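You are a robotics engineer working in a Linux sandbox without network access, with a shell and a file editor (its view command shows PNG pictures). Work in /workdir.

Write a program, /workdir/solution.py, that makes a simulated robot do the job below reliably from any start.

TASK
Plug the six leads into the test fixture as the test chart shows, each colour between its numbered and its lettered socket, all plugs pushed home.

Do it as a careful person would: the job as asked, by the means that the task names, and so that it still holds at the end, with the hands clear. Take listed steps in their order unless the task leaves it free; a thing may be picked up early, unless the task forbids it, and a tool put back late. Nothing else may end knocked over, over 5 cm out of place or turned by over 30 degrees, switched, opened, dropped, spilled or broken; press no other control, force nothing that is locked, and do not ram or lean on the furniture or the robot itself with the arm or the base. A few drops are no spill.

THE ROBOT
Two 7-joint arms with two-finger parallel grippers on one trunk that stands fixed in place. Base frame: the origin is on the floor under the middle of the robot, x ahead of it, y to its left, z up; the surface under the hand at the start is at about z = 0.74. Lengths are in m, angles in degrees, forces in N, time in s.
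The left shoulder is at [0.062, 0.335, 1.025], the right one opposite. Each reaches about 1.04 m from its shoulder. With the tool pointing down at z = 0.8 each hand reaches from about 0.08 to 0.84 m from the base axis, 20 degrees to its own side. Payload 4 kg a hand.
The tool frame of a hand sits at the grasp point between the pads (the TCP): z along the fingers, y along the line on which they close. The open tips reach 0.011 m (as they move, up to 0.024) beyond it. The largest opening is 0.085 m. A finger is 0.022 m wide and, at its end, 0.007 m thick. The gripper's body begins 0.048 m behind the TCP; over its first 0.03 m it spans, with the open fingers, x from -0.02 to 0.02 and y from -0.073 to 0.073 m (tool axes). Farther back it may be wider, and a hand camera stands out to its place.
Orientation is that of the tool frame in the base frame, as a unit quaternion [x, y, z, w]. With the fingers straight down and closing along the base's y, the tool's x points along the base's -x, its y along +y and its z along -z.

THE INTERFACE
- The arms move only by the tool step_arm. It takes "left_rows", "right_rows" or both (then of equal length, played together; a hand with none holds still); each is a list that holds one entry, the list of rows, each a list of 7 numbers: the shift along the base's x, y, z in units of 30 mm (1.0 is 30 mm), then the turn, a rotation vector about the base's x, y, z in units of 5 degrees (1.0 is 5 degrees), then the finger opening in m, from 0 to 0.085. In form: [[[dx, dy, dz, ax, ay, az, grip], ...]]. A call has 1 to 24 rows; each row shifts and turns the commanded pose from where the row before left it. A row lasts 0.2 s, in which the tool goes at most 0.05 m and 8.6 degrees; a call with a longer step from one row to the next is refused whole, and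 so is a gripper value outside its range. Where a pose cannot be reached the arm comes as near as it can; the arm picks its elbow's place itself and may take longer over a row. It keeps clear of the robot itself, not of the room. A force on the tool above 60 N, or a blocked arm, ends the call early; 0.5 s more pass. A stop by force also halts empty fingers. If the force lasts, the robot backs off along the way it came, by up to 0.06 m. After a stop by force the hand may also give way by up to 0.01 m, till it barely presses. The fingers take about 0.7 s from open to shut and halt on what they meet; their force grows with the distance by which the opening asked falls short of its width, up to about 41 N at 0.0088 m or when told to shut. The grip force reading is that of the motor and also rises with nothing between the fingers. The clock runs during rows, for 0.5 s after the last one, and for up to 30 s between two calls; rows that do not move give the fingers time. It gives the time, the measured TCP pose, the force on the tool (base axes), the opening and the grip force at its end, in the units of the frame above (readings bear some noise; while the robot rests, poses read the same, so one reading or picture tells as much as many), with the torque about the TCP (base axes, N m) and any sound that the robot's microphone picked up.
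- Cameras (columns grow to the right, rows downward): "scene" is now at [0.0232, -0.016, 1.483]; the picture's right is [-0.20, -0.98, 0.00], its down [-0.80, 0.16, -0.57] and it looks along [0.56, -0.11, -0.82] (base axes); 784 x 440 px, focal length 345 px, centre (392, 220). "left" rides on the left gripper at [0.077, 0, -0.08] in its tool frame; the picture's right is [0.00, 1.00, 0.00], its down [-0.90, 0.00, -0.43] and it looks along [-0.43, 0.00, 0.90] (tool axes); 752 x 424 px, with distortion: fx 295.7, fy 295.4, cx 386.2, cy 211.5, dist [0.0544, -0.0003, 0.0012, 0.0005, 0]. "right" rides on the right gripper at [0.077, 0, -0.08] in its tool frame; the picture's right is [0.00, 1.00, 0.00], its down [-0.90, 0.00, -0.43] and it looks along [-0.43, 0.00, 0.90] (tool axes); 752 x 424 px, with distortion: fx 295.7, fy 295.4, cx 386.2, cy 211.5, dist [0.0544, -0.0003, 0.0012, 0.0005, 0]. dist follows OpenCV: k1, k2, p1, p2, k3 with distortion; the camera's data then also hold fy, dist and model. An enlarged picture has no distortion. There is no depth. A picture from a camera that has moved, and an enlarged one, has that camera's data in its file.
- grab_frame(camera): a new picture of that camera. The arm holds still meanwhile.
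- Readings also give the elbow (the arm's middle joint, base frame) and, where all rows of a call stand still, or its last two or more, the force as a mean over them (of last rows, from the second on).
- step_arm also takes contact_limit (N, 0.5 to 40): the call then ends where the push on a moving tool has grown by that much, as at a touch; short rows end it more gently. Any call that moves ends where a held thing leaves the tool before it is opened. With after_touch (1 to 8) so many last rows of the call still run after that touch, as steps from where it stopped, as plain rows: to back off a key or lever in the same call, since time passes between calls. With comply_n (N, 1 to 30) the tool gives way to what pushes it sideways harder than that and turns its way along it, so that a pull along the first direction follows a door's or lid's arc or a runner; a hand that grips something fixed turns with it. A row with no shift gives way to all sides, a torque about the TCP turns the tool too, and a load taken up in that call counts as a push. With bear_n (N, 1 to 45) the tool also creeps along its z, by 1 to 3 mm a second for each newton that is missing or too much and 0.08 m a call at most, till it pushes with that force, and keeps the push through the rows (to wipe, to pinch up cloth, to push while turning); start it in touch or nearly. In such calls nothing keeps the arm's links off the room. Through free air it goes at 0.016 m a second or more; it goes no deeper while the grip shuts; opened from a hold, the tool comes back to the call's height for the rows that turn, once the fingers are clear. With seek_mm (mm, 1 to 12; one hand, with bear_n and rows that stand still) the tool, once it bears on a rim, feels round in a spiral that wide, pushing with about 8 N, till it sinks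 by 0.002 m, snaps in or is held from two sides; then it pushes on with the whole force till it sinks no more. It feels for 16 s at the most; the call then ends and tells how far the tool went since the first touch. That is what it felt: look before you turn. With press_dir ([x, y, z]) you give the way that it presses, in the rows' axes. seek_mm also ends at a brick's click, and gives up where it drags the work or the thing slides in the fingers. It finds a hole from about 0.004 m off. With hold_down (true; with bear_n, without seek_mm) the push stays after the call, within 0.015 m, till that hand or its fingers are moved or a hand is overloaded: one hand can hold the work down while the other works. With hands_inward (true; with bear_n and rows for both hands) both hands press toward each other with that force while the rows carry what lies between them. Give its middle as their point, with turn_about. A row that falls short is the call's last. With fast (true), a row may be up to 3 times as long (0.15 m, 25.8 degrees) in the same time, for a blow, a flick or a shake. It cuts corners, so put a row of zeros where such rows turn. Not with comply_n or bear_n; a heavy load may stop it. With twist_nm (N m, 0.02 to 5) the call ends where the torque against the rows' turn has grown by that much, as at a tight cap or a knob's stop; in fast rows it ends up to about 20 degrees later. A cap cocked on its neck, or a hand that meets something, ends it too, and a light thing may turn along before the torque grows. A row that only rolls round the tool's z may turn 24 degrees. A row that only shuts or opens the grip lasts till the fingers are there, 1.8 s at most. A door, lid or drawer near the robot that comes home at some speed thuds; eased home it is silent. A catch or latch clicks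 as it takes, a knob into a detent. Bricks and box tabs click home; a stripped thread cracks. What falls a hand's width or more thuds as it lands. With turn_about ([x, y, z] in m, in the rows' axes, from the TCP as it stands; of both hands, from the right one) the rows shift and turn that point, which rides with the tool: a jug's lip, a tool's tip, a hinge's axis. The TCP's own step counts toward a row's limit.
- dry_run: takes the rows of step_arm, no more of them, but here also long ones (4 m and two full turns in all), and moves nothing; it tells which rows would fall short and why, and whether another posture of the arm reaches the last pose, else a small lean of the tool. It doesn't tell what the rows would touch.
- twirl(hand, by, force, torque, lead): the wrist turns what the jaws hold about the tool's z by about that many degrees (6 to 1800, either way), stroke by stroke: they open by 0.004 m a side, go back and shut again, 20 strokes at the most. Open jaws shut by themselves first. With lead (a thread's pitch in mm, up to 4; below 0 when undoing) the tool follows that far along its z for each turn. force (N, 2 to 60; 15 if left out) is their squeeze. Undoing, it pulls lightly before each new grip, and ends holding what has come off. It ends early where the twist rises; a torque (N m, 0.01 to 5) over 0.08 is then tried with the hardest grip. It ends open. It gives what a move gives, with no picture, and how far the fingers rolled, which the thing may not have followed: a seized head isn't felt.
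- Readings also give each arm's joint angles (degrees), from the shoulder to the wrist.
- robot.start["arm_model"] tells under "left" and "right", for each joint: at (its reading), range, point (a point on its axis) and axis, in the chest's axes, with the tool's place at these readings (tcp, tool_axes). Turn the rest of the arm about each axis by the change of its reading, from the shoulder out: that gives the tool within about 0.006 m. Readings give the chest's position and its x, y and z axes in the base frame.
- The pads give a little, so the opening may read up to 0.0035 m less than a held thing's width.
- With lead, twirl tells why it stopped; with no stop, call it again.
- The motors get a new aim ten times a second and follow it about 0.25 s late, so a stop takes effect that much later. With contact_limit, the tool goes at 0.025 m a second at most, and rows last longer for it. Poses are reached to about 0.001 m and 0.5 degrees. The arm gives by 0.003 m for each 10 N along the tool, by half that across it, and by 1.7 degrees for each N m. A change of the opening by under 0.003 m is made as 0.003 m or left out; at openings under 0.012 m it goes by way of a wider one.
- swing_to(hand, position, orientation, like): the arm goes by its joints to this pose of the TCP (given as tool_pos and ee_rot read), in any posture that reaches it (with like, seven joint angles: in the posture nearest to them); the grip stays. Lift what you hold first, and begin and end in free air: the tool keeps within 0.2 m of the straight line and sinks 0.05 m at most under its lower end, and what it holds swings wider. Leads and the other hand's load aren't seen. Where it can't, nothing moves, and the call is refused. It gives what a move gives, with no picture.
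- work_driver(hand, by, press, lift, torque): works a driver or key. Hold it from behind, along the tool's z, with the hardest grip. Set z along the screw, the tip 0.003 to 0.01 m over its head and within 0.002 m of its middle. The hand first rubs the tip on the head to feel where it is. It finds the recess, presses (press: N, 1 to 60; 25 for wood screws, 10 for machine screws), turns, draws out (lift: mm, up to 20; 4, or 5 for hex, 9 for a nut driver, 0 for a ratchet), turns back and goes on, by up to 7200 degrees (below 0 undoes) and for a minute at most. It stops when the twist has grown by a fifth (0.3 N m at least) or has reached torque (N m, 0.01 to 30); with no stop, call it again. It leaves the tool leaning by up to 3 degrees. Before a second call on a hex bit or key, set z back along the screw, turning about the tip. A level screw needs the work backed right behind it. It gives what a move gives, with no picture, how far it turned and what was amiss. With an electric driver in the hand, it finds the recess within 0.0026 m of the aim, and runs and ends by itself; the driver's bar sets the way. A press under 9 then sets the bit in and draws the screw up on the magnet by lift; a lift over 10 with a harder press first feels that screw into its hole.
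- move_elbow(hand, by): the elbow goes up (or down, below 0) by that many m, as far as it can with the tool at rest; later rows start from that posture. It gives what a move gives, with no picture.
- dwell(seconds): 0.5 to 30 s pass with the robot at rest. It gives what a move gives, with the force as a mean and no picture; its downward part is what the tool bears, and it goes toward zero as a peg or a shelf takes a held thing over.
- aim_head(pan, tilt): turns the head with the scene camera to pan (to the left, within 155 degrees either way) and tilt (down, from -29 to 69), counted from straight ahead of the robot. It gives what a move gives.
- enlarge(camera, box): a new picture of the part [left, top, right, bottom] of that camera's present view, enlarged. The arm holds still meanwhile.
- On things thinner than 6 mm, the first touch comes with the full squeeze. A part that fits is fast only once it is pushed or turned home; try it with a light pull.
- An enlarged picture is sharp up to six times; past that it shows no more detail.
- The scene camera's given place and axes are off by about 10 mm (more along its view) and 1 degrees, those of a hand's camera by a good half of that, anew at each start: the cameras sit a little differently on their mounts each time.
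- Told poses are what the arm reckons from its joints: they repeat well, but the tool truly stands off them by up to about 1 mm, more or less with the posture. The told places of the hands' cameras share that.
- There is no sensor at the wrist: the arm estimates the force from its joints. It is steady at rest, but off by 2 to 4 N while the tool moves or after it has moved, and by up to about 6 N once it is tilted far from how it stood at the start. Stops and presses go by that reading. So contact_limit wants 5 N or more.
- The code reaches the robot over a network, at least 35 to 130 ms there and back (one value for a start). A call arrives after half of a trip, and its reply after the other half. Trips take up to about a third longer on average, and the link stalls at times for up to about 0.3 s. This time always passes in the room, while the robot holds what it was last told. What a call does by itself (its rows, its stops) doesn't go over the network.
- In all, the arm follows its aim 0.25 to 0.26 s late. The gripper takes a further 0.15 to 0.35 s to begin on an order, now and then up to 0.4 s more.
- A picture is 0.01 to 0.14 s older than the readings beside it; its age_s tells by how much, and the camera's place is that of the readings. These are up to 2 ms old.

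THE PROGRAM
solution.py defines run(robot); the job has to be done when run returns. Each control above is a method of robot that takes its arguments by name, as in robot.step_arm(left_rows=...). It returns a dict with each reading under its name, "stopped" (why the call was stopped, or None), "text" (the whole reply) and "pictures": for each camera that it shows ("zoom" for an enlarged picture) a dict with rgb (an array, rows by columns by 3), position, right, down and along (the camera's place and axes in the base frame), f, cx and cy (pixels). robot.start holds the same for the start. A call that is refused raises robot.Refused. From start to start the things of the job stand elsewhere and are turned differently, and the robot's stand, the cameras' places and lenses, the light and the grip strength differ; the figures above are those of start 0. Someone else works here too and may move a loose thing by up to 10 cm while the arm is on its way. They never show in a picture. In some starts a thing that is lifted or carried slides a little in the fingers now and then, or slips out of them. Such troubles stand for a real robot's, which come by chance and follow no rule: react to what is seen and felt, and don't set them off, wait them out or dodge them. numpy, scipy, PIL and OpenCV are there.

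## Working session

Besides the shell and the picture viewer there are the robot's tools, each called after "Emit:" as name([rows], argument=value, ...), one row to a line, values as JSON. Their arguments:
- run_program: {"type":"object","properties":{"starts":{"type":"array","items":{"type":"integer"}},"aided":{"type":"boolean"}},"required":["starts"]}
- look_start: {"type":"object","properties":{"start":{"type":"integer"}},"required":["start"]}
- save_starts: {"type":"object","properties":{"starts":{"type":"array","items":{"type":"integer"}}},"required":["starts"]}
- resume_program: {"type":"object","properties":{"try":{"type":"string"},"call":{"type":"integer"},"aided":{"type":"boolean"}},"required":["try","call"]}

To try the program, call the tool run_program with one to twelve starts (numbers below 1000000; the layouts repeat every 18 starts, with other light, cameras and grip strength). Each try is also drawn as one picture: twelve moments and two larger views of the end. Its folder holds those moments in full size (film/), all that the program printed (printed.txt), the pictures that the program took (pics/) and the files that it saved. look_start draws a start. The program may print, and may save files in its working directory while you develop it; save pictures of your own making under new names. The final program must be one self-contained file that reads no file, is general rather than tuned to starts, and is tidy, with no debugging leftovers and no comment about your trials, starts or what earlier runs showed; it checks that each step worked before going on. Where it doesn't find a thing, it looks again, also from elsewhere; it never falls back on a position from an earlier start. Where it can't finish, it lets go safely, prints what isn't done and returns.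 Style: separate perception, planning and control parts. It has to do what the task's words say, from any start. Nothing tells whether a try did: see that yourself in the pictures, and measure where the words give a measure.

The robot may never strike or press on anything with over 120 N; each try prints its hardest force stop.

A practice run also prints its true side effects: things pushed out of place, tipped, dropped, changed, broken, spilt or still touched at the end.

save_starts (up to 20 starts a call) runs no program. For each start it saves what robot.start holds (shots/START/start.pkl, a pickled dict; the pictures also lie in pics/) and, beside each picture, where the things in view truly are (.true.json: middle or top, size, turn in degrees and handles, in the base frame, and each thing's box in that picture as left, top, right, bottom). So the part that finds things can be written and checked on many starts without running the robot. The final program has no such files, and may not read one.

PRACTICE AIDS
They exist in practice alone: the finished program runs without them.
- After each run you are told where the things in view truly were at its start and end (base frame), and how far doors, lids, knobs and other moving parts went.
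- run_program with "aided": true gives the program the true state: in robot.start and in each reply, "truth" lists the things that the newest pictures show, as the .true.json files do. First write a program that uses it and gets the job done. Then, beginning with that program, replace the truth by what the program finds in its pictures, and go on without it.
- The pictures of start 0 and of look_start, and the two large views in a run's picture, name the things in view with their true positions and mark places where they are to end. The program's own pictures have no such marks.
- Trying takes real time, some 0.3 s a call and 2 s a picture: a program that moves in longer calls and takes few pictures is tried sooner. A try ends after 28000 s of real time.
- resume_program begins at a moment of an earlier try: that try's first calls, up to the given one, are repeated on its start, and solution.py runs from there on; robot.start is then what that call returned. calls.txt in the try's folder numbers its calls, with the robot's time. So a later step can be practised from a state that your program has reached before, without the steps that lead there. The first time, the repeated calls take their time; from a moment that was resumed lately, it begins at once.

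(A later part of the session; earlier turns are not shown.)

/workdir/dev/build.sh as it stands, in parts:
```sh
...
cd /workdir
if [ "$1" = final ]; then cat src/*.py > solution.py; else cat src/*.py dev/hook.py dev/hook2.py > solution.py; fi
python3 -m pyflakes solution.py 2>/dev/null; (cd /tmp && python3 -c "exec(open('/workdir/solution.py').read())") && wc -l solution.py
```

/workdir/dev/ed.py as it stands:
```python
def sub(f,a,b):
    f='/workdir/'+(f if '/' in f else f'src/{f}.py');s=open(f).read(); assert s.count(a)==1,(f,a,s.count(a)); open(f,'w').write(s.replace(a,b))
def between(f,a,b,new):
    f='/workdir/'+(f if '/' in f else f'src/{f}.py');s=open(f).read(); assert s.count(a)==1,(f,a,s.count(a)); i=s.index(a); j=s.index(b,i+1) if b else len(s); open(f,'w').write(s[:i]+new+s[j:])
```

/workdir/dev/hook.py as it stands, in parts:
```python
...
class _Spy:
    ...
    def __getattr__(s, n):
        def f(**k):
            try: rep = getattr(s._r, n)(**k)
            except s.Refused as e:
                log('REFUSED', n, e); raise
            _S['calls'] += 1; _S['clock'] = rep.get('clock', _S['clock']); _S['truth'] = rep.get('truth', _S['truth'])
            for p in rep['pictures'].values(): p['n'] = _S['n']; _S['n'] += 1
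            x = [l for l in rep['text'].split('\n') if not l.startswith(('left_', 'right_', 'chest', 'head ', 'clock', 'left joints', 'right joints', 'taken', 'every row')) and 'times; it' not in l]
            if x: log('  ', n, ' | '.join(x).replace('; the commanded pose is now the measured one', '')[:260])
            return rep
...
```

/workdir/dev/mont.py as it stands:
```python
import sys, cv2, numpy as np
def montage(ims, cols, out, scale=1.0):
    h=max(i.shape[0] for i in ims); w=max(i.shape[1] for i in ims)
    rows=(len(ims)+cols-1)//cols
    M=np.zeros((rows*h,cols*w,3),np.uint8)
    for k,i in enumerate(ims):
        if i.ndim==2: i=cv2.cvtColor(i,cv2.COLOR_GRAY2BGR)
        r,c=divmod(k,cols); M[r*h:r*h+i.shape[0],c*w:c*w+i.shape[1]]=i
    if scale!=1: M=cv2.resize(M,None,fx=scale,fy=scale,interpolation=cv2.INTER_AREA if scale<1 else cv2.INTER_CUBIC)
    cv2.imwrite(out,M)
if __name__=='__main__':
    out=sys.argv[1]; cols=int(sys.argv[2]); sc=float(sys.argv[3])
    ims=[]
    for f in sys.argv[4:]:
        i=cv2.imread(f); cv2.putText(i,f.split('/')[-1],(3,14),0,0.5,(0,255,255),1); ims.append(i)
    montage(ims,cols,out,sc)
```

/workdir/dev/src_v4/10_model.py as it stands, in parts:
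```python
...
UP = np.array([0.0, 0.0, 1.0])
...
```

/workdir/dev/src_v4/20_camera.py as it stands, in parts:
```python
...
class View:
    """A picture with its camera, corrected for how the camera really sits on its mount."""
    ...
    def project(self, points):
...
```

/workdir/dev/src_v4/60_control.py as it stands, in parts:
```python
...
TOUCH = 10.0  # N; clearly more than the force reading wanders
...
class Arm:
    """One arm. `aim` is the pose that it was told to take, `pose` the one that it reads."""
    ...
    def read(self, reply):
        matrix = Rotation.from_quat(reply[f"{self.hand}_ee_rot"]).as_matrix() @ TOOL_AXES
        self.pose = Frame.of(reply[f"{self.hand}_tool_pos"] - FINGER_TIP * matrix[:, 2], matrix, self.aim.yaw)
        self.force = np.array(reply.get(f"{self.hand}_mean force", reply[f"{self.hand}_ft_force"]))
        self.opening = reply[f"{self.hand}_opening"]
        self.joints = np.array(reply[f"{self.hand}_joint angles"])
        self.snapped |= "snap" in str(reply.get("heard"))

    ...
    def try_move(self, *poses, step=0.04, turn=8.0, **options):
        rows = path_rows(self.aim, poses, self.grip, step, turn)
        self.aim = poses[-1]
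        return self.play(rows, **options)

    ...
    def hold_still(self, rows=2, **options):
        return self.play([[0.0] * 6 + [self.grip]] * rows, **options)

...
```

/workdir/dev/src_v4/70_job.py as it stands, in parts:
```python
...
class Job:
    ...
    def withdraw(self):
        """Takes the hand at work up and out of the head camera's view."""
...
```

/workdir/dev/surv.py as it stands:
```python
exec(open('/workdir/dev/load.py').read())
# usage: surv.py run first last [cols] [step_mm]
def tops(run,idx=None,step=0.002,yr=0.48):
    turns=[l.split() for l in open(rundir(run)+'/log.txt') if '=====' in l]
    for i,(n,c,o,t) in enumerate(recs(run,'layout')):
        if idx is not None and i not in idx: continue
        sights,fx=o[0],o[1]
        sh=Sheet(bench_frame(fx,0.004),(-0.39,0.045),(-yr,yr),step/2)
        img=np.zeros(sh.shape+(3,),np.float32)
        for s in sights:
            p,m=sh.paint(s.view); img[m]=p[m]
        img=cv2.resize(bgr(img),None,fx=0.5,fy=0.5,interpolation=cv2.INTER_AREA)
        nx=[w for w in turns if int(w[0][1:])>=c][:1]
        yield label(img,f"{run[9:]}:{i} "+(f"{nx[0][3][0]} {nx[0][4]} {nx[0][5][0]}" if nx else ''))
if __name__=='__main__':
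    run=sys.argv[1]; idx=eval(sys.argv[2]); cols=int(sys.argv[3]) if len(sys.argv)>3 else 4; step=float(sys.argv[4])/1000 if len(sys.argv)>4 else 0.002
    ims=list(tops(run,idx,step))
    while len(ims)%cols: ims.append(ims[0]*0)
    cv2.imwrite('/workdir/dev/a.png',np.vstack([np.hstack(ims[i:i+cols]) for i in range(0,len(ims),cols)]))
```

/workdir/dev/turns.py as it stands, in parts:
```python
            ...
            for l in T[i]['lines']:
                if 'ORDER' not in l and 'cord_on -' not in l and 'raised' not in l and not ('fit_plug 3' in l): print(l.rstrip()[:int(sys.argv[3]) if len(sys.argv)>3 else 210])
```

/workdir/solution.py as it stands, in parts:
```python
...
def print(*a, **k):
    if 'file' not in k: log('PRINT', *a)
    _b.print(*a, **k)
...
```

View /workdir/dev/b.png

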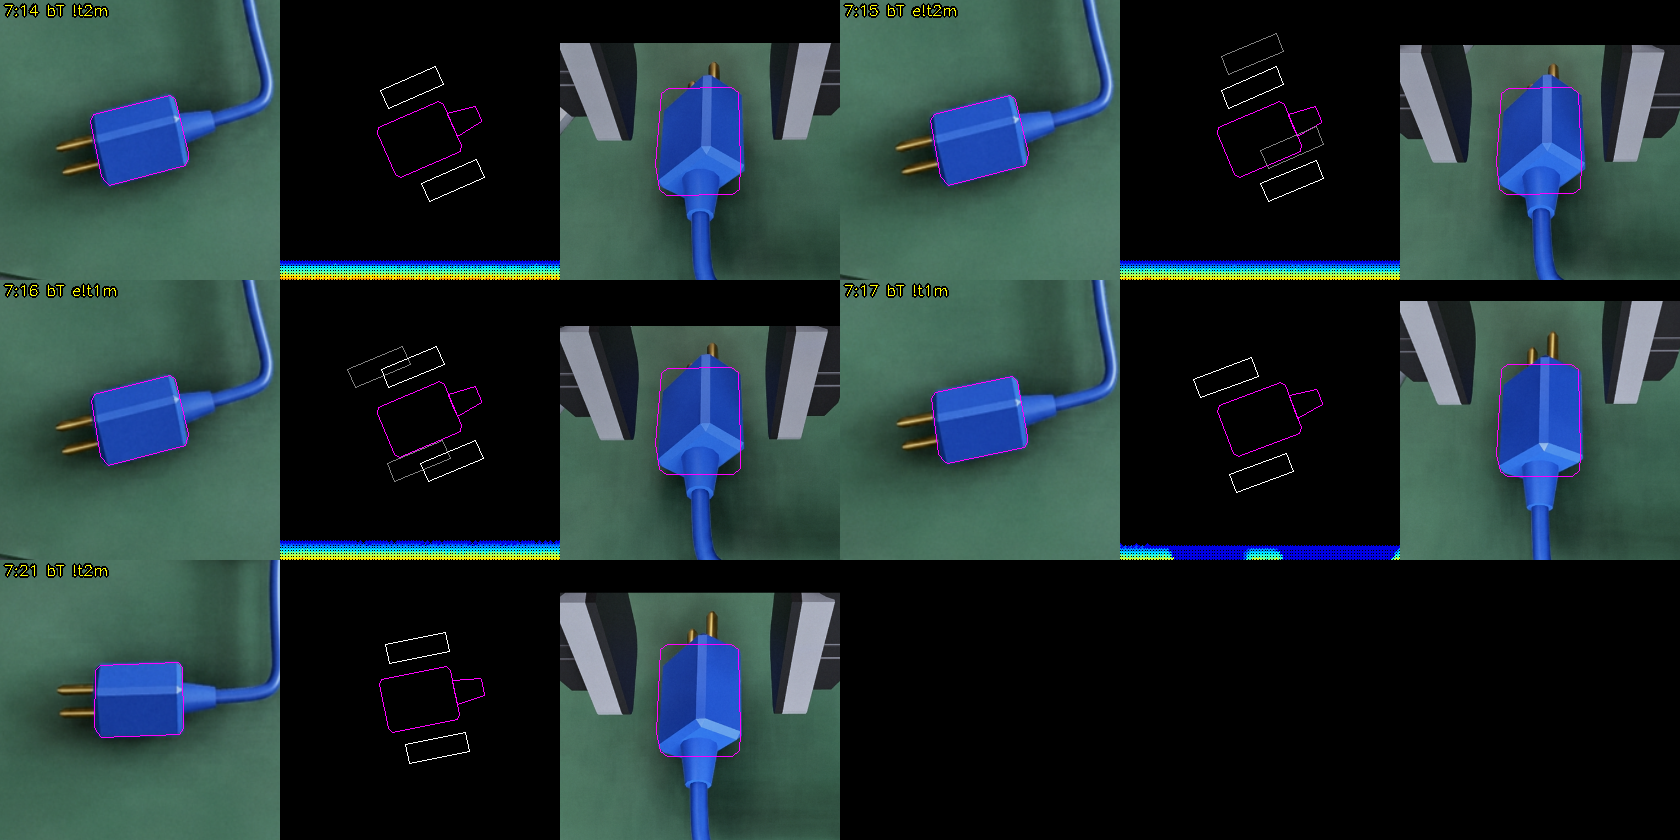

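```bash
cd /workdir/dev; python3 turns.py 016_start5 '[18,19,21,22,23]' 230; python3 gv.py 016 '{5:[10,11,15,16,17,18,21,22]}'
```

```text
[636 1169s] ===== plain orange barrel (529.3 -106.9 746.8 | -52.5 0.0 0.0) q0.47
[645 1185s] measure_plug orange barrel (529.9 -107.4 746.5 | -54.8 0.0 -0.0) q0.78 (3.5s)
[645 1185s] inspect right
[645 1185s] way_out [18. 18.  5.] stay=False
[650 1196s] grasp (-5.0 -0.0 -3.2 | 0.0 12.0 0.0) open 23 yaw -55 snag 11 entry [12.  0. 14.]
[651 1196s] fit_plug 1 orange barrel (527.5 -106.5 747.8 | -51.6 -0.0 -0.0) q0.70 moved (-2.2 -1.5 1.3 | 3.2 -0.0 -0.0) TRUE d[-0.5  2.5  0.8] yaw 140 tilt 87 (0.1s)
[653 1199s] took (5.8 0.0 2.7 | 0.0 -12.0 0.0) 13.1
[656 1208s]    step_arm stopped in row 8 (right hand): the force on the tool changed by as much as was asked; the commanded pose now lies on the row's line, as far along as the tool got
[657 1209s] resting_pose (461.7 -225.3 743.1 | -69.4 12.0 0.0)
[658 1210s]    step_arm stopped in row 2 (right hand): the force on the tool changed by as much as was asked; the commanded pose now lies on the row's line, as far along as the tool got
[661 1215s] PRINT orange barrel plug: the right hand did not get where it was sent
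[662 1218s]    step_arm stops so far: 1, the hardest at 60 N | stopped in row 5 (right hand): the force on the tool passed its limit at 60 N (the readings are from after the stop)
[663 1219s]    step_arm stops so far: 2, the hardest at 78 N | stopped in row 4 (right hand): the force on the tool passed its limit at 78 N (the readings are from after the stop)
[664 1221s]    swing_to stops so far: 2, the hardest at 78 N
[667 1221s] __init__ orab(-142,-64,-98,q0.8) redb(-275,51,-112,q0.9)
[667 1221s] ===== plain red barrel (400.1 40.9 746.8 | -112.5 0.0 0.0) q0.94
[668 1232s]    step_arm stops so far: 2, the hardest at 78 N
[669 1234s]    step_arm stops so far: 2, the hardest at 78 N
[671 1235s]    step_arm stops so far: 2, the hardest at 78 N
[672 1236s]    step_arm stops so far: 2, the hardest at 78 N
[674 1237s]    step_arm stops so far: 2, the hardest at 78 N
[675 1238s]    step_arm stops so far: 2, the hardest at 78 N
[676 1238s] measure_plug red barrel (401.4 41.3 746.5 | -114.7 0.0 0.0) q0.95 (1.6s)
[676 1238s] inspect right
[676 1238s] way_out [ 6. 14.  5.] stay=False
[677 1242s]    step_arm stops so far: 2, the hardest at 78 N
[679 1246s]    step_arm stops so far: 2, the hardest at 78 N
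[680 1248s]    step_arm stops so far: 2, the hardest at 78 N
[680 1248s] grasp (-5.0 0.0 -3.2 | 0.0 12.0 -0.0) open 23 yaw -115 snag 0 entry [0. 0. 0.]
[681 1248s] fit_plug 1 red barrel (402.8 43.1 747.8 | -114.3 -0.0 0.0) q0.82 moved (-2.2 0.5 1.3 | 0.4 -0.0 0.0) TRUE d[2.8 3.1 0.8] yaw -115 tilt 90 (0.1s)
[682 1250s]    step_arm stops so far: 2, the hardest at 78 N
[683 1251s]    step_arm stops so far: 2, the hardest at 78 N
[683 1251s] took (5.2 -0.0 1.5 | 0.0 -11.8 0.0) 12.7
[684 1252s]    step_arm stops so far: 2, the hardest at 78 N
[685 1256s]    step_arm stops so far: 2, the hardest at 78 N
[687 1270s]    step_arm stops so far: 2, the hardest at 78 N
[688 1270s] fit_plug 1 red barrel (535.9 -231.0 828.1 | 0.2 -11.9 -0.0) q0.76 moved (-0.5 -0.6 0.9 | -0.3 -0.1 0.1) TRUE d[-2.1 -1.   1.1] yaw 0 tilt 78 (0.1s)
[689 1276s]    step_arm stops so far: 2, the hardest at 78 N
[690 1278s]    step_arm stops so far: 2, the hardest at 78 N
[691 1279s]    step_arm stops so far: 2, the hardest at 78 N
[692 1279s]    step_arm stops so far: 2, the hardest at 78 N
[693 1280s]    step_arm stops so far: 2, the hardest at 78 N
[694 1297s]    step_arm the right tool went since the first touch: [0.0011, -0.0017, -0.0009] | stops so far: 2, the hardest at 78 N
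[695 1298s]    step_arm stops so far: 2, the hardest at 78 N
[696 1299s]    step_arm stops so far: 2, the hardest at 78 N
[697 1300s]    step_arm stops so far: 2, the hardest at 78 N
[698 1301s]    step_arm stops so far: 2, the hardest at 78 N
[699 1302s]    step_arm stops so far: 2, the hardest at 78 N
[700 1303s]    step_arm stops so far: 2, the hardest at 78 N
[701 1304s]    step_arm stops so far: 2, the hardest at 78 N
[702 1305s]    step_arm stops so far: 2, the hardest at 78 N
[703 1306s]    step_arm stops so far: 2, the hardest at 78 N
[704 1307s]    step_arm stops so far: 2, the hardest at 78 N
[705 1308s]    step_arm stops so far: 2, the hardest at 78 N
[706 1309s]    step_arm stops so far: 2, the hardest at 78 N
[707 1310s]    step_arm stops so far: 2, the hardest at 78 N
[708 1311s]    step_arm stops so far: 2, the hardest at 78 N
[709 1312s]    step_arm stops so far: 2, the hardest at 78 N
[710 1313s]    step_arm stops so far: 2, the hardest at 78 N
[711 1314s]    step_arm stops so far: 2, the hardest at 78 N
[712 1315s]    step_arm stops so far: 2, the hardest at 78 N
[713 1316s]    step_arm stops so far: 2, the hardest at 78 N
[714 1317s]    step_arm stops so far: 2, the hardest at 78 N
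[715 1318s]    step_arm stops so far: 2, the hardest at 78 N
[716 1319s]    step_arm stops so far: 2, the hardest at 78 N
[717 1320s]    step_arm stops so far: 2, the hardest at 78 N
[717 1320s] plug_in -15.3,0.3,0.5/1N -6.9,-0.3,0.5/15N -6.6,-0.3,0.6/16N -6.5,-0.2,0.3/4N -6.5,-0.2,0.3/4N -5.5,-0.2,-0.5/9N -5.1,-0.2,-1.7/19N -4.8,-0.2,-2.3/22N -4.6,-0.3,-2.9/7N -4.7,-0.4,-2.7/20N -4.7,-0.4,-2.7/25N -4.4,-0.5,-
[718 1322s]    step_arm stops so far: 2, the hardest at 78 N
[720 1323s]    step_arm stops so far: 2, the hardest at 78 N
[721 1324s]    step_arm stops so far: 2, the hardest at 78 N
[722 1325s]    step_arm stops so far: 2, the hardest at 78 N
[722 1325s] press grasp (-46.5 -220.0 -5.9 | -0.0 5.0 -0.0)
[723 1327s]    step_arm stops so far: 2, the hardest at 78 N
[724 1328s]    step_arm stops so far: 2, the hardest at 78 N
[725 1330s]    step_arm stops so far: 2, the hardest at 78 N
[726 1330s]    step_arm stops so far: 2, the hardest at 78 N
[727 1332s]    step_arm stops so far: 2, the hardest at 78 N
[728 1333s]    step_arm stops so far: 2, the hardest at 78 N
[729 1334s]    step_arm stops so far: 2, the hardest at 78 N
[730 1335s]    step_arm stops so far: 2, the hardest at 78 N
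[731 1336s]    step_arm stops so far: 2, the hardest at 78 N
[732 1337s]    step_arm stops so far: 2, the hardest at 78 N
[733 1338s]    step_arm stops so far: 2, the hardest at 78 N
[734 1338s]    step_arm stops so far: 2, the hardest at 78 N
[735 1339s]    step_arm stops so far: 2, the hardest at 78 N
[736 1340s]    step_arm stops so far: 2, the hardest at 78 N
[737 1342s]    step_arm stops so far: 2, the hardest at 78 N
[738 1343s]    step_arm stops so far: 2, the hardest at 78 N
[739 1344s]    step_arm stops so far: 2, the hardest at 78 N
[740 1345s]    step_arm stops so far: 2, the hardest at 78 N
[741 1346s]    step_arm stops so far: 2, the hardest at 78 N
[742 1346s]    step_arm stops so far: 2, the hardest at 78 N
[743 1348s]    step_arm stops so far: 2, the hardest at 78 N
[744 1348s]    step_arm stops so far: 2, the hardest at 78 N | stopped in row 1 (right hand): the held thing left the tool
[745 1349s]    step_arm stops so far: 2, the hardest at 78 N
[746 1350s]    step_arm stops so far: 2, the hardest at 78 N
[747 1351s]    step_arm stops so far: 2, the hardest at 78 N
[748 1352s]    step_arm stops so far: 2, the hardest at 78 N
[749 1353s]    step_arm stops so far: 2, the hardest at 78 N
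[750 1354s]    step_arm stops so far: 2, the hardest at 78 N
[751 1355s]    step_arm stops so far: 2, the hardest at 78 N
[752 1356s]    step_arm stops so far: 2, the hardest at 78 N
[753 1358s]    step_arm stops so far: 2, the hardest at 78 N
[754 1358s]    step_arm stops so far: 2, the hardest at 78 N
[754 1358s] press_home -6.4,0.1,0.3/1N -6.4,-0.0,0.4/1N -6.5,-0.1,0.1/13N -6.4,-0.1,-1.1/20N -6.0,0.1,-3.3/24N -4.9,0.6,4.3/0N -2.6,0.3,4.1/6N -2.7,0.4,3.2/13N -2.4,0.6,1.1/19N -2.5,0.6,0.2/25N -2.4,0.8,-0.6/31N -2.3,0.9,-1.4/31N 
[755 1360s]    step_arm stops so far: 2, the hardest at 78 N
[757 1361s]    step_arm stops so far: 2, the hardest at 78 N
[758 1363s]    step_arm stops so far: 2, the hardest at 78 N
[758 1363s] press grasp (-25.0 -220.0 -8.2 | 0.0 12.0 0.0)
[759 1365s]    step_arm stops so far: 2, the hardest at 78 N
[760 1366s]    step_arm stops so far: 2, the hardest at 78 N
[761 1367s]    step_arm stops so far: 2, the hardest at 78 N
[762 1368s]    step_arm stops so far: 2, the hardest at 78 N
[763 1369s]    step_arm stops so far: 2, the hardest at 78 N
[764 1370s]    step_arm stops so far: 2, the hardest at 78 N
[765 1371s]    step_arm stops so far: 2, the hardest at 78 N
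[766 1372s]    step_arm stops so far: 2, the hardest at 78 N
[767 1373s]    step_arm stops so far: 2, the hardest at 78 N
[768 1374s]    step_arm stops so far: 2, the hardest at 78 N
[769 1375s]    step_arm stops so far: 2, the hardest at 78 N
[770 1376s]    step_arm stops so far: 2, the hardest at 78 N
[771 1377s]    step_arm stops so far: 2, the hardest at 78 N
[772 1378s]    step_arm stops so far: 2, the hardest at 78 N
[773 1380s]    step_arm stops so far: 2, the hardest at 78 N
[774 1380s]    step_arm stops so far: 2, the hardest at 78 N
[775 1381s]    step_arm stops so far: 2, the hardest at 78 N
[776 1382s]    step_arm stops so far: 2, the hardest at 78 N
[777 1383s]    step_arm stops so far: 2, the hardest at 78 N
[778 1384s]    step_arm stops so far: 2, the hardest at 78 N
[779 1386s]    step_arm stops so far: 2, the hardest at 78 N
[780 1386s]    step_arm stops so far: 2, the hardest at 78 N
[781 1387s]    step_arm stops so far: 2, the hardest at 78 N
[782 1388s]    step_arm stops so far: 2, the hardest at 78 N
[783 1389s]    step_arm stops so far: 2, the hardest at 78 N
[784 1390s]    step_arm stops so far: 2, the hardest at 78 N
[785 1392s]    step_arm stops so far: 2, the hardest at 78 N
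[786 1392s]    step_arm stops so far: 2, the hardest at 78 N
[787 1393s]    step_arm stops so far: 2, the hardest at 78 N
[788 1394s]    step_arm stops so far: 2, the hardest at 78 N
[789 1395s]    step_arm stops so far: 2, the hardest at 78 N
[790 1396s]    step_arm stops so far: 2, the hardest at 78 N
[791 1396s]    step_arm stops so far: 2, the hardest at 78 N
[792 1398s]    step_arm stops so far: 2, the hardest at 78 N
[793 1399s]    step_arm stops so far: 2, the hardest at 78 N
[794 1400s]    step_arm stops so far: 2, the hardest at 78 N
[795 1401s]    step_arm stops so far: 2, the hardest at 78 N
[796 1402s]    step_arm stops so far: 2, the hardest at 78 N
[797 1403s]    step_arm stops so far: 2, the hardest at 78 N
[798 1404s]    step_arm stops so far: 2, the hardest at 78 N
[799 1404s]    step_arm stops so far: 2, the hardest at 78 N
[800 1405s]    step_arm stops so far: 2, the hardest at 78 N
[801 1406s]    step_arm stops so far: 2, the hardest at 78 N
[802 1407s]    step_arm stops so far: 2, the hardest at 78 N
[802 1407s] press_home -5.2,-0.2,-0.4/1N -5.4,-0.1,-0.4/1N -5.3,-0.1,-0.2/14N -5.2,-0.1,-0.2/20N -4.0,0.3,-2.4/23N -3.4,0.4,-3.5/25N -4.7,0.0,-2.9/0N -3.9,0.1,-2.4/12N -3.5,0.1,-2.1/19N -3.7,0.0,-1.6/27N -3.5,0.0,-1.6/32N -3.0,0.1
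[803 1409s]    step_arm stops so far: 2, the hardest at 78 N
[804 1411s]    step_arm stops so far: 2, the hardest at 78 N
[805 1412s]    step_arm stops so far: 2, the hardest at 78 N
[805 1412s] resting_pose (362.1 -133.3 743.1 | -79.9 12.0 -0.0)
[806 1423s]    step_arm stops so far: 2, the hardest at 78 N
[807 1425s]    step_arm stops so far: 2, the hardest at 78 N
[808 1426s]    step_arm stops so far: 2, the hardest at 78 N
[809 1428s]    step_arm stops so far: 2, the hardest at 78 N
[809 1428s] PRINT red barrel plug: it did not snap home
[810 1430s]    step_arm stops so far: 2, the hardest at 78 N
[811 1433s]    step_arm stops so far: 2, the hardest at 78 N
[812 1435s]    swing_to stops so far: 2, the hardest at 78 N
[815 1435s] __init__ orab(-142,-63,-98,q0.8) redb(-315,-123,-90,q0.9)
[856 1505s] ===== plain orange barrel (533.2 -72.9 746.8 | -97.5 0.0 0.0) q0.77
[857 1513s]    step_arm stops so far: 2, the hardest at 78 N
[858 1513s]    step_arm stops so far: 2, the hardest at 78 N
[860 1515s]    step_arm stops so far: 2, the hardest at 78 N
[861 1515s]    step_arm stops so far: 2, the hardest at 78 N
[863 1518s]    step_arm stops so far: 2, the hardest at 78 N
[864 1519s]    step_arm stops so far: 2, the hardest at 78 N
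[865 1519s] measure_plug orange barrel (534.2 -73.5 746.5 | -88.1 -0.0 -0.0) q0.52 (2.8s)
[865 1519s] inspect right
[865 1519s] way_out [ 46. -46.   5.] stay=False
[866 1524s]    step_arm stops so far: 2, the hardest at 78 N
[868 1528s]    step_arm stops so far: 2, the hardest at 78 N
[869 1529s]    step_arm stops so far: 2, the hardest at 78 N
[870 1532s]    step_arm stops so far: 2, the hardest at 78 N
[870 1532s] grasp (-5.0 0.0 -3.2 | 0.0 12.0 -0.0) open 18 yaw -88 snag 12 entry [  1. -44.   1.]
[871 1532s] fit_plug 1 orange barrel (532.3 -73.9 747.3 | -91.9 -0.0 0.0) q-0.01 moved (0.3 -1.9 0.8 | -3.8 -0.0 0.0) TRUE d[ 2.3 -6.9  1.3] yaw 97 tilt 90 (0.1s)
[872 1534s]    step_arm stops so far: 2, the hardest at 78 N
[873 1535s]    step_arm stops so far: 2, the hardest at 78 N
[873 1535s] took (5.0 0.0 1.5 | 0.0 -11.8 0.0) 13.1
[874 1539s]    step_arm stops so far: 2, the hardest at 78 N
[875 1542s]    step_arm stops so far: 2, the hardest at 78 N
[876 1545s]    step_arm stops so far: 2, the hardest at 78 N | stopped in row 11 (right hand): the force on the tool changed by as much as was asked; the commanded pose now lies on the row's line, as far along as the tool got
[877 1546s]    step_arm stops so far: 2, the hardest at 78 N
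[877 1546s] resting_pose (422.5 -145.5 744.4 | -79.9 11.8 -0.0)
[878 1548s]    step_arm stops so far: 2, the hardest at 78 N | stopped in row 2 (right hand): the force on the tool changed by as much as was asked; the commanded pose now lies on the row's line, as far along as the tool got
[879 1549s]    step_arm stops so far: 2, the hardest at 78 N
[880 1550s]    step_arm stops so far: 2, the hardest at 78 N
[881 1552s]    step_arm stops so far: 2, the hardest at 78 N
[881 1552s] PRINT orange barrel plug: the right hand did not get where it was sent
[882 1553s]    step_arm stops so far: 2, the hardest at 78 N
[883 1556s]    step_arm stops so far: 2, the hardest at 78 N
[884 1558s]    swing_to stops so far: 2, the hardest at 78 N
[887 1558s] __init__ orab(-162,-115,-68,q0.9)
[887 1558s] ===== plain orange barrel (513.3 -125.0 746.8 | -67.5 0.0 0.0) q0.85
[888 1566s]    step_arm stops so far: 2, the hardest at 78 N
[889 1567s]    step_arm stops so far: 2, the hardest at 78 N
[891 1569s]    step_arm stops so far: 2, the hardest at 78 N
[892 1570s]    step_arm stops so far: 2, the hardest at 78 N
[894 1571s]    step_arm stops so far: 2, the hardest at 78 N
[895 1572s]    step_arm stops so far: 2, the hardest at 78 N
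[896 1572s] measure_plug orange barrel (513.1 -124.8 746.5 | -68.6 0.0 -0.0) q0.86 (2.7s)
[896 1572s] inspect right
[896 1572s] way_out [65.  0.  5.] stay=False
[897 1576s]    step_arm stops so far: 2, the hardest at 78 N
[899 1579s]    step_arm stops so far: 2, the hardest at 78 N
[900 1581s]    step_arm stops so far: 2, the hardest at 78 N
[901 1584s]    step_arm stops so far: 2, the hardest at 78 N
[902 1584s]    step_arm stops so far: 2, the hardest at 78 N
[902 1584s] grasp (-9.5 0.0 -1.4 | 0.0 3.0 -0.0) open 23 yaw -69 snag 0 entry [36.  0. 14.]
[903 1584s] fit_plug 1 orange barrel (509.1 -123.5 744.5 | -56.2 -0.0 -0.0) q0.57 moved (-2.7 -3.2 -1.9 | 12.4 -0.0 -0.0) TRUE d[ 1.1 -0.5 -3.5] yaw 125 tilt 86 (0.1s)
[903 1584s] PRINT orange barrel plug: it has moved
[904 1586s]    step_arm heard: pop | stops so far: 2, the hardest at 78 N
[905 1590s]    step_arm stops so far: 2, the hardest at 78 N
[906 1592s]    swing_to stops so far: 2, the hardest at 78 N
[907 1592s] SOCKET C empty
[909 1592s] __init__ blub(-114,-160,-22,q0.9) orab(-184,-94,-68,q0.8)
[909 1592s] ===== plain blue barrel (561.4 -169.9 746.8 | -22.5 0.0 0.0) q0.86
[910 1604s]    step_arm stops so far: 2, the hardest at 78 N
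[911 1605s]    step_arm stops so far: 2, the hardest at 78 N
[913 1607s]    step_arm stops so far: 2, the hardest at 78 N
[914 1607s]    step_arm stops so far: 2, the hardest at 78 N
[916 1609s]    step_arm stops so far: 2, the hardest at 78 N
[917 1610s]    step_arm stops so far: 2, the hardest at 78 N
[918 1610s] measure_plug blue barrel (563.6 -170.6 746.5 | -18.5 0.0 -0.0) q0.83 (3.0s)
[918 1610s] inspect right
[918 1610s] way_out [14.  6.  5.] stay=False
[919 1614s]    step_arm stops so far: 2, the hardest at 78 N
[921 1616s]    step_arm stops so far: 2, the hardest at 78 N
[922 1618s]    step_arm stops so far: 2, the hardest at 78 N
[923 1620s]    step_arm stops so far: 2, the hardest at 78 N
[923 1620s] grasp (-5.0 0.0 -3.2 | 0.0 12.0 -0.0) open 23 yaw -18 snag 4 entry [23. -8.  1.]
[924 1620s] fit_plug 1 blue barrel (564.3 -172.3 747.8 | -17.3 -0.0 0.0) q0.80 moved (1.2 -1.3 1.3 | 1.2 -0.0 0.0) (0.1s)
[925 1621s]    step_arm stops so far: 2, the hardest at 78 N
[926 1623s]    step_arm stops so far: 2, the hardest at 78 N
[926 1623s] took (5.6 -0.0 1.6 | 0.0 -12.2 0.0) 12.7
[927 1624s]    step_arm stops so far: 2, the hardest at 78 N
[928 1628s]    step_arm stops so far: 2, the hardest at 78 N
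[930 1630s]    step_arm stops so far: 2, the hardest at 78 N
[931 1630s] fit_plug 1 blue barrel (538.1 -140.2 829.0 | 0.1 -12.9 0.1) q0.62 moved (1.8 -0.8 2.3 | 0.2 -0.5 -0.0) (0.1s)
[932 1637s]    step_arm stops so far: 2, the hardest at 78 N
[933 1638s]    step_arm stops so far: 2, the hardest at 78 N
[934 1640s]    step_arm stops so far: 2, the hardest at 78 N
[935 1640s]    step_arm stops so far: 2, the hardest at 78 N
[936 1657s]    step_arm the right tool went since the first touch: [0.0009, -0.0024, 0.0006] | stops so far: 2, the hardest at 78 N
[936 1657s] plug_in -15.7,0.6,-0.5/-0N -8.9,-0.4,0.4/18N -8.8,-0.4,-0.0/2N -8.9,-0.4,-0.0/2N -8.1,-1.1,0.6/9N
[937 1659s]    step_arm stops so far: 2, the hardest at 78 N
[938 1661s]    step_arm stops so far: 2, the hardest at 78 N
[939 1662s]    step_arm stops so far: 2, the hardest at 78 N
[939 1662s] resting_pose (462.4 -155.0 744.1 | -78.8 12.2 0.0)
[940 1668s]    step_arm stops so far: 2, the hardest at 78 N
[941 1670s]    step_arm stops so far: 2, the hardest at 78 N
[942 1671s]    step_arm stops so far: 2, the hardest at 78 N
[943 1672s]    step_arm stops so far: 2, the hardest at 78 N
[943 1672s] PRINT blue barrel plug: it did not find the socket
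[944 1674s]    step_arm stops so far: 2, the hardest at 78 N
[945 1677s]    step_arm stops so far: 2, the hardest at 78 N
[946 1680s]    swing_to stops so far: 2, the hardest at 78 N
[949 1680s] __init__ blub(-212,-173,-68,q0.9) orab(-184,-88,-75,q0.9)
```

View /workdir/dev/b.png

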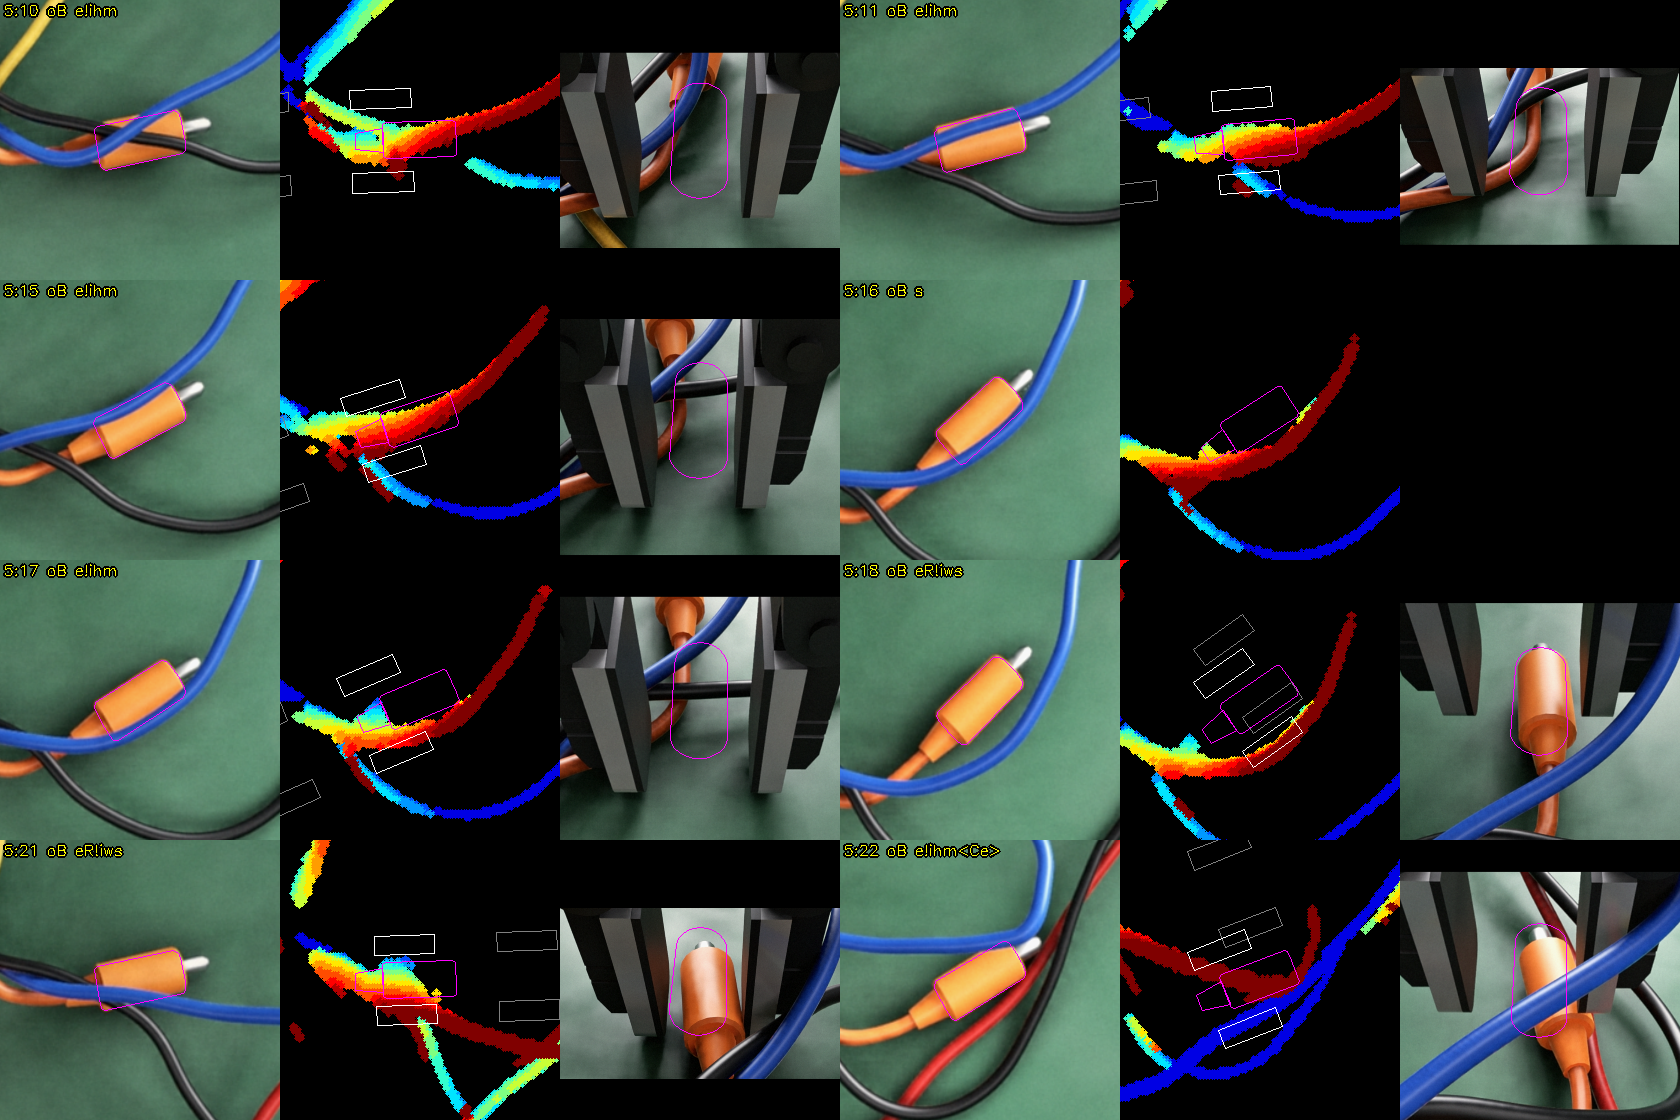

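```bash
cd /workdir/dev
sed -i "s/if 'ORDER' not in l and/if not re.search(r'(step_arm|swing_to) stops so far[^|]*\$',l) and 'ORDER' not in l and/" turns.py
python3 - <<'E'
exec(open('/workdir/dev/ed.py').read())
sub('dev/hook.py',"'taken', 'every row'))","'taken', 'every row', 'stops so far'))")
E
cat survm.py; python3 survm.py 016 '{5:[5,6,7,9,10,18,19,22]}' 4 1.6; sed -n '650,668p' ../runs/016_start5/calls.txt | cut -c1-260
```

```text
exec(open('/workdir/dev/surv.py').read().split("if __name__")[0])
# usage: survm.py NNN '{start:[idx]}' cols step
ims=[im for s,idx in eval(sys.argv[2]).items() for im in tops(f'{sys.argv[1]}_start{s}',idx,float(sys.argv[4])/1000)]
cols=int(sys.argv[3])
while len(ims)%cols: ims.append(ims[0]*0)
cv2.imwrite('/workdir/dev/a.png',np.vstack([np.hstack(ims[i:i+cols]) for i in range(0,len(ims),cols)]))
650 1195.8 s step_arm
651 1195.9 s enlarge
652 1197.5 s step_arm
653 1198.8 s step_arm
654 1200.6 s step_arm
655 1204.2 s step_arm
656 1207.9 s step_arm
657 1208.7 s step_arm
658 1210.1 s step_arm
659 1211.3 s step_arm
660 1212.6 s step_arm
661 1214.8 s step_arm
662 1217.6 s step_arm
663 1218.8 s step_arm
664 1221.1 s swing_to
665 1221.1 s enlarge
666 1221.4 s enlarge
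667 1221.6 s enlarge
668 1232.2 s step_arm
```

View /workdir/dev/a.png

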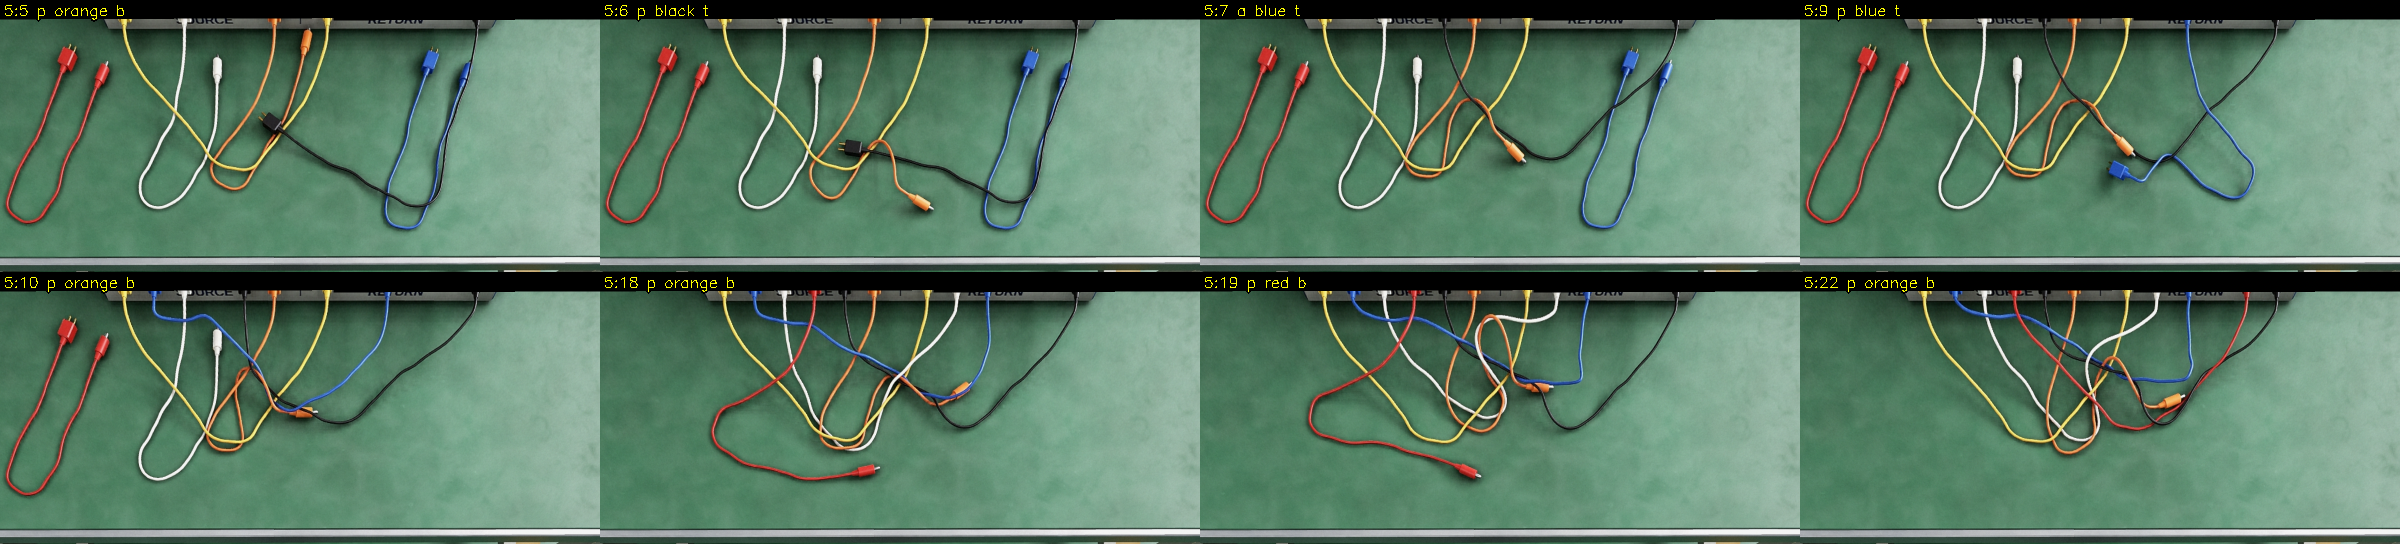

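```bash
cd /workdir; cat > dev/x_hook.py <<'E'

def run(robot):
    np.set_printoptions(precision=3, suppress=True)
    arm = Arm(robot, "right")
    def snap(tag):
        robot.grab_frame(camera="right")
        v = View(robot.grab_frame(camera="scene")["pictures"]["scene"])
        c = v.project(arm.pose.origin + 0.03 * UP)
        robot.enlarge(camera="scene", box=[int(c[0]-70), int(c[1]-40), int(c[0]+70), int(c[1]+40)])
        print(tag, arm.pose.origin, arm.pose.angles, arm.force, arm.opening)
    snap("start")
    top = replace(arm.pose, origin=np.r_[arm.pose.origin[:2], 0.96])
    print(arm.try_move(top, step=0.02, contact_limit=TOUCH))
    arm.hold_still()
    snap("risen")
E
cat src/10_model.py src/20_camera.py src/50_plan.py src/60_control.py dev/x_hook.py > solution.py
```

```text
(no output)
```

Emit:
resume_program(try="016_start5", call=661)

```text
start 5: the program ran to its end; ended at 1221 s after 8 calls; force stops 0; side effects: wj lead blue is still touched; picture: runs/017_start5/film.png
truly, at the start (base frame, m): red test lead middle [0.475, 0.394, 0.743]; red two-pin plug middle [0.626, 0.36, 0.746], turned -114.0 degrees; red barrel plug middle [0.601, 0.305, 0.746], turned -114.0 degrees; white test lead middle [0.476, 0.205, 0.743]; white two-pin plug middle [0.63, 0.18, 0.746], turned -111.0 degrees; white barrel plug middle [0.608, 0.124, 0.746], turned -111.0 degrees; orange test lead middle [0.455, 0.048, 0.743]; orange two-pin plug middle [0.609, 0.067, 0.746], turned -94.0 degrees; orange barrel plug middle [0.604, 0.007, 0.746], turned -94.0 degrees; yellow test lead middle [0.427, -0.038, 0.743]; yellow two-pin plug middle [0.582, -0.045, 0.746], turned -104.0 degrees; yellow barrel plug middle [0.567, -0.103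, 0.746], turned -104.0 degrees; black test lead middle [0.326, -0.088, 0.739]; black two-pin plug middle [0.491, -0.064, 0.747], turned -85.0 degrees; black barrel plug middle [0.458, -0.089, 0.746], turned -72.0 degrees; blue test lead middle [0.466, -0.201, 0.743]
truly, at the end (base frame, m): red test lead middle [0.488, 0.19, 0.756]; red two-pin plug middle [0.664, 0.12, 0.79], turned -90.0 degrees; red barrel plug middle [0.401, 0.042, 0.747], turned -177.0 degrees; white test lead middle [0.539, 0.04, 0.775]; white two-pin plug middle [0.664, 0.165, 0.79], turned -90.0 degrees; white barrel plug middle [0.662, -0.095, 0.79], turned -91.0 degrees; orange test lead middle [0.52, 0.009, 0.778]; orange two-pin plug middle [0.664, 0.03, 0.79], turned -90.0 degrees; orange barrel plug middle [0.518, -0.123, 0.752], turned 46.0 degrees; yellow test lead middle [0.534, 0.091, 0.773]; yellow two-pin plug middle [0.664, 0.255, 0.79], turned -90.0 degrees; yellow barrel plug middle [0.663, -0.05, 0.79], turned -90.0 degrees; black test lead middle [0.555, -0.108, 0.789]; black two-pin plug middle [0.664, 0.074, 0.79], turned -89.0 degrees; black barrel plug middle [0.663, -0.275, 0.79], turned -90.0 degrees; blue test lead middle [0.576, -0.016, 0.81]
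start [ 0.537 -0.147  0.759] [-22.209   3.928  -2.151] [0.16 1.6  1.07] 0.0272
False
risen [ 0.54  -0.149  0.841] [-22.336   4.066  -1.652] [ 3.07  3.57 -1.62] 0.0276
```

```bash
cd /workdir; ls runs/017_start5/pics; python3 dev/mont.py dev/a.png 2 1.0 $(ls runs/017_start5/pics/*.png | grep -v scene.png | grep -v '/000')
```

```text
716_right.json
716_right.png
717_scene.json
717_scene.png
718_zoom.json
718_zoom.png
721_right.json
721_right.png
722_scene.json
722_scene.png
723_zoom.json
723_zoom.png
```

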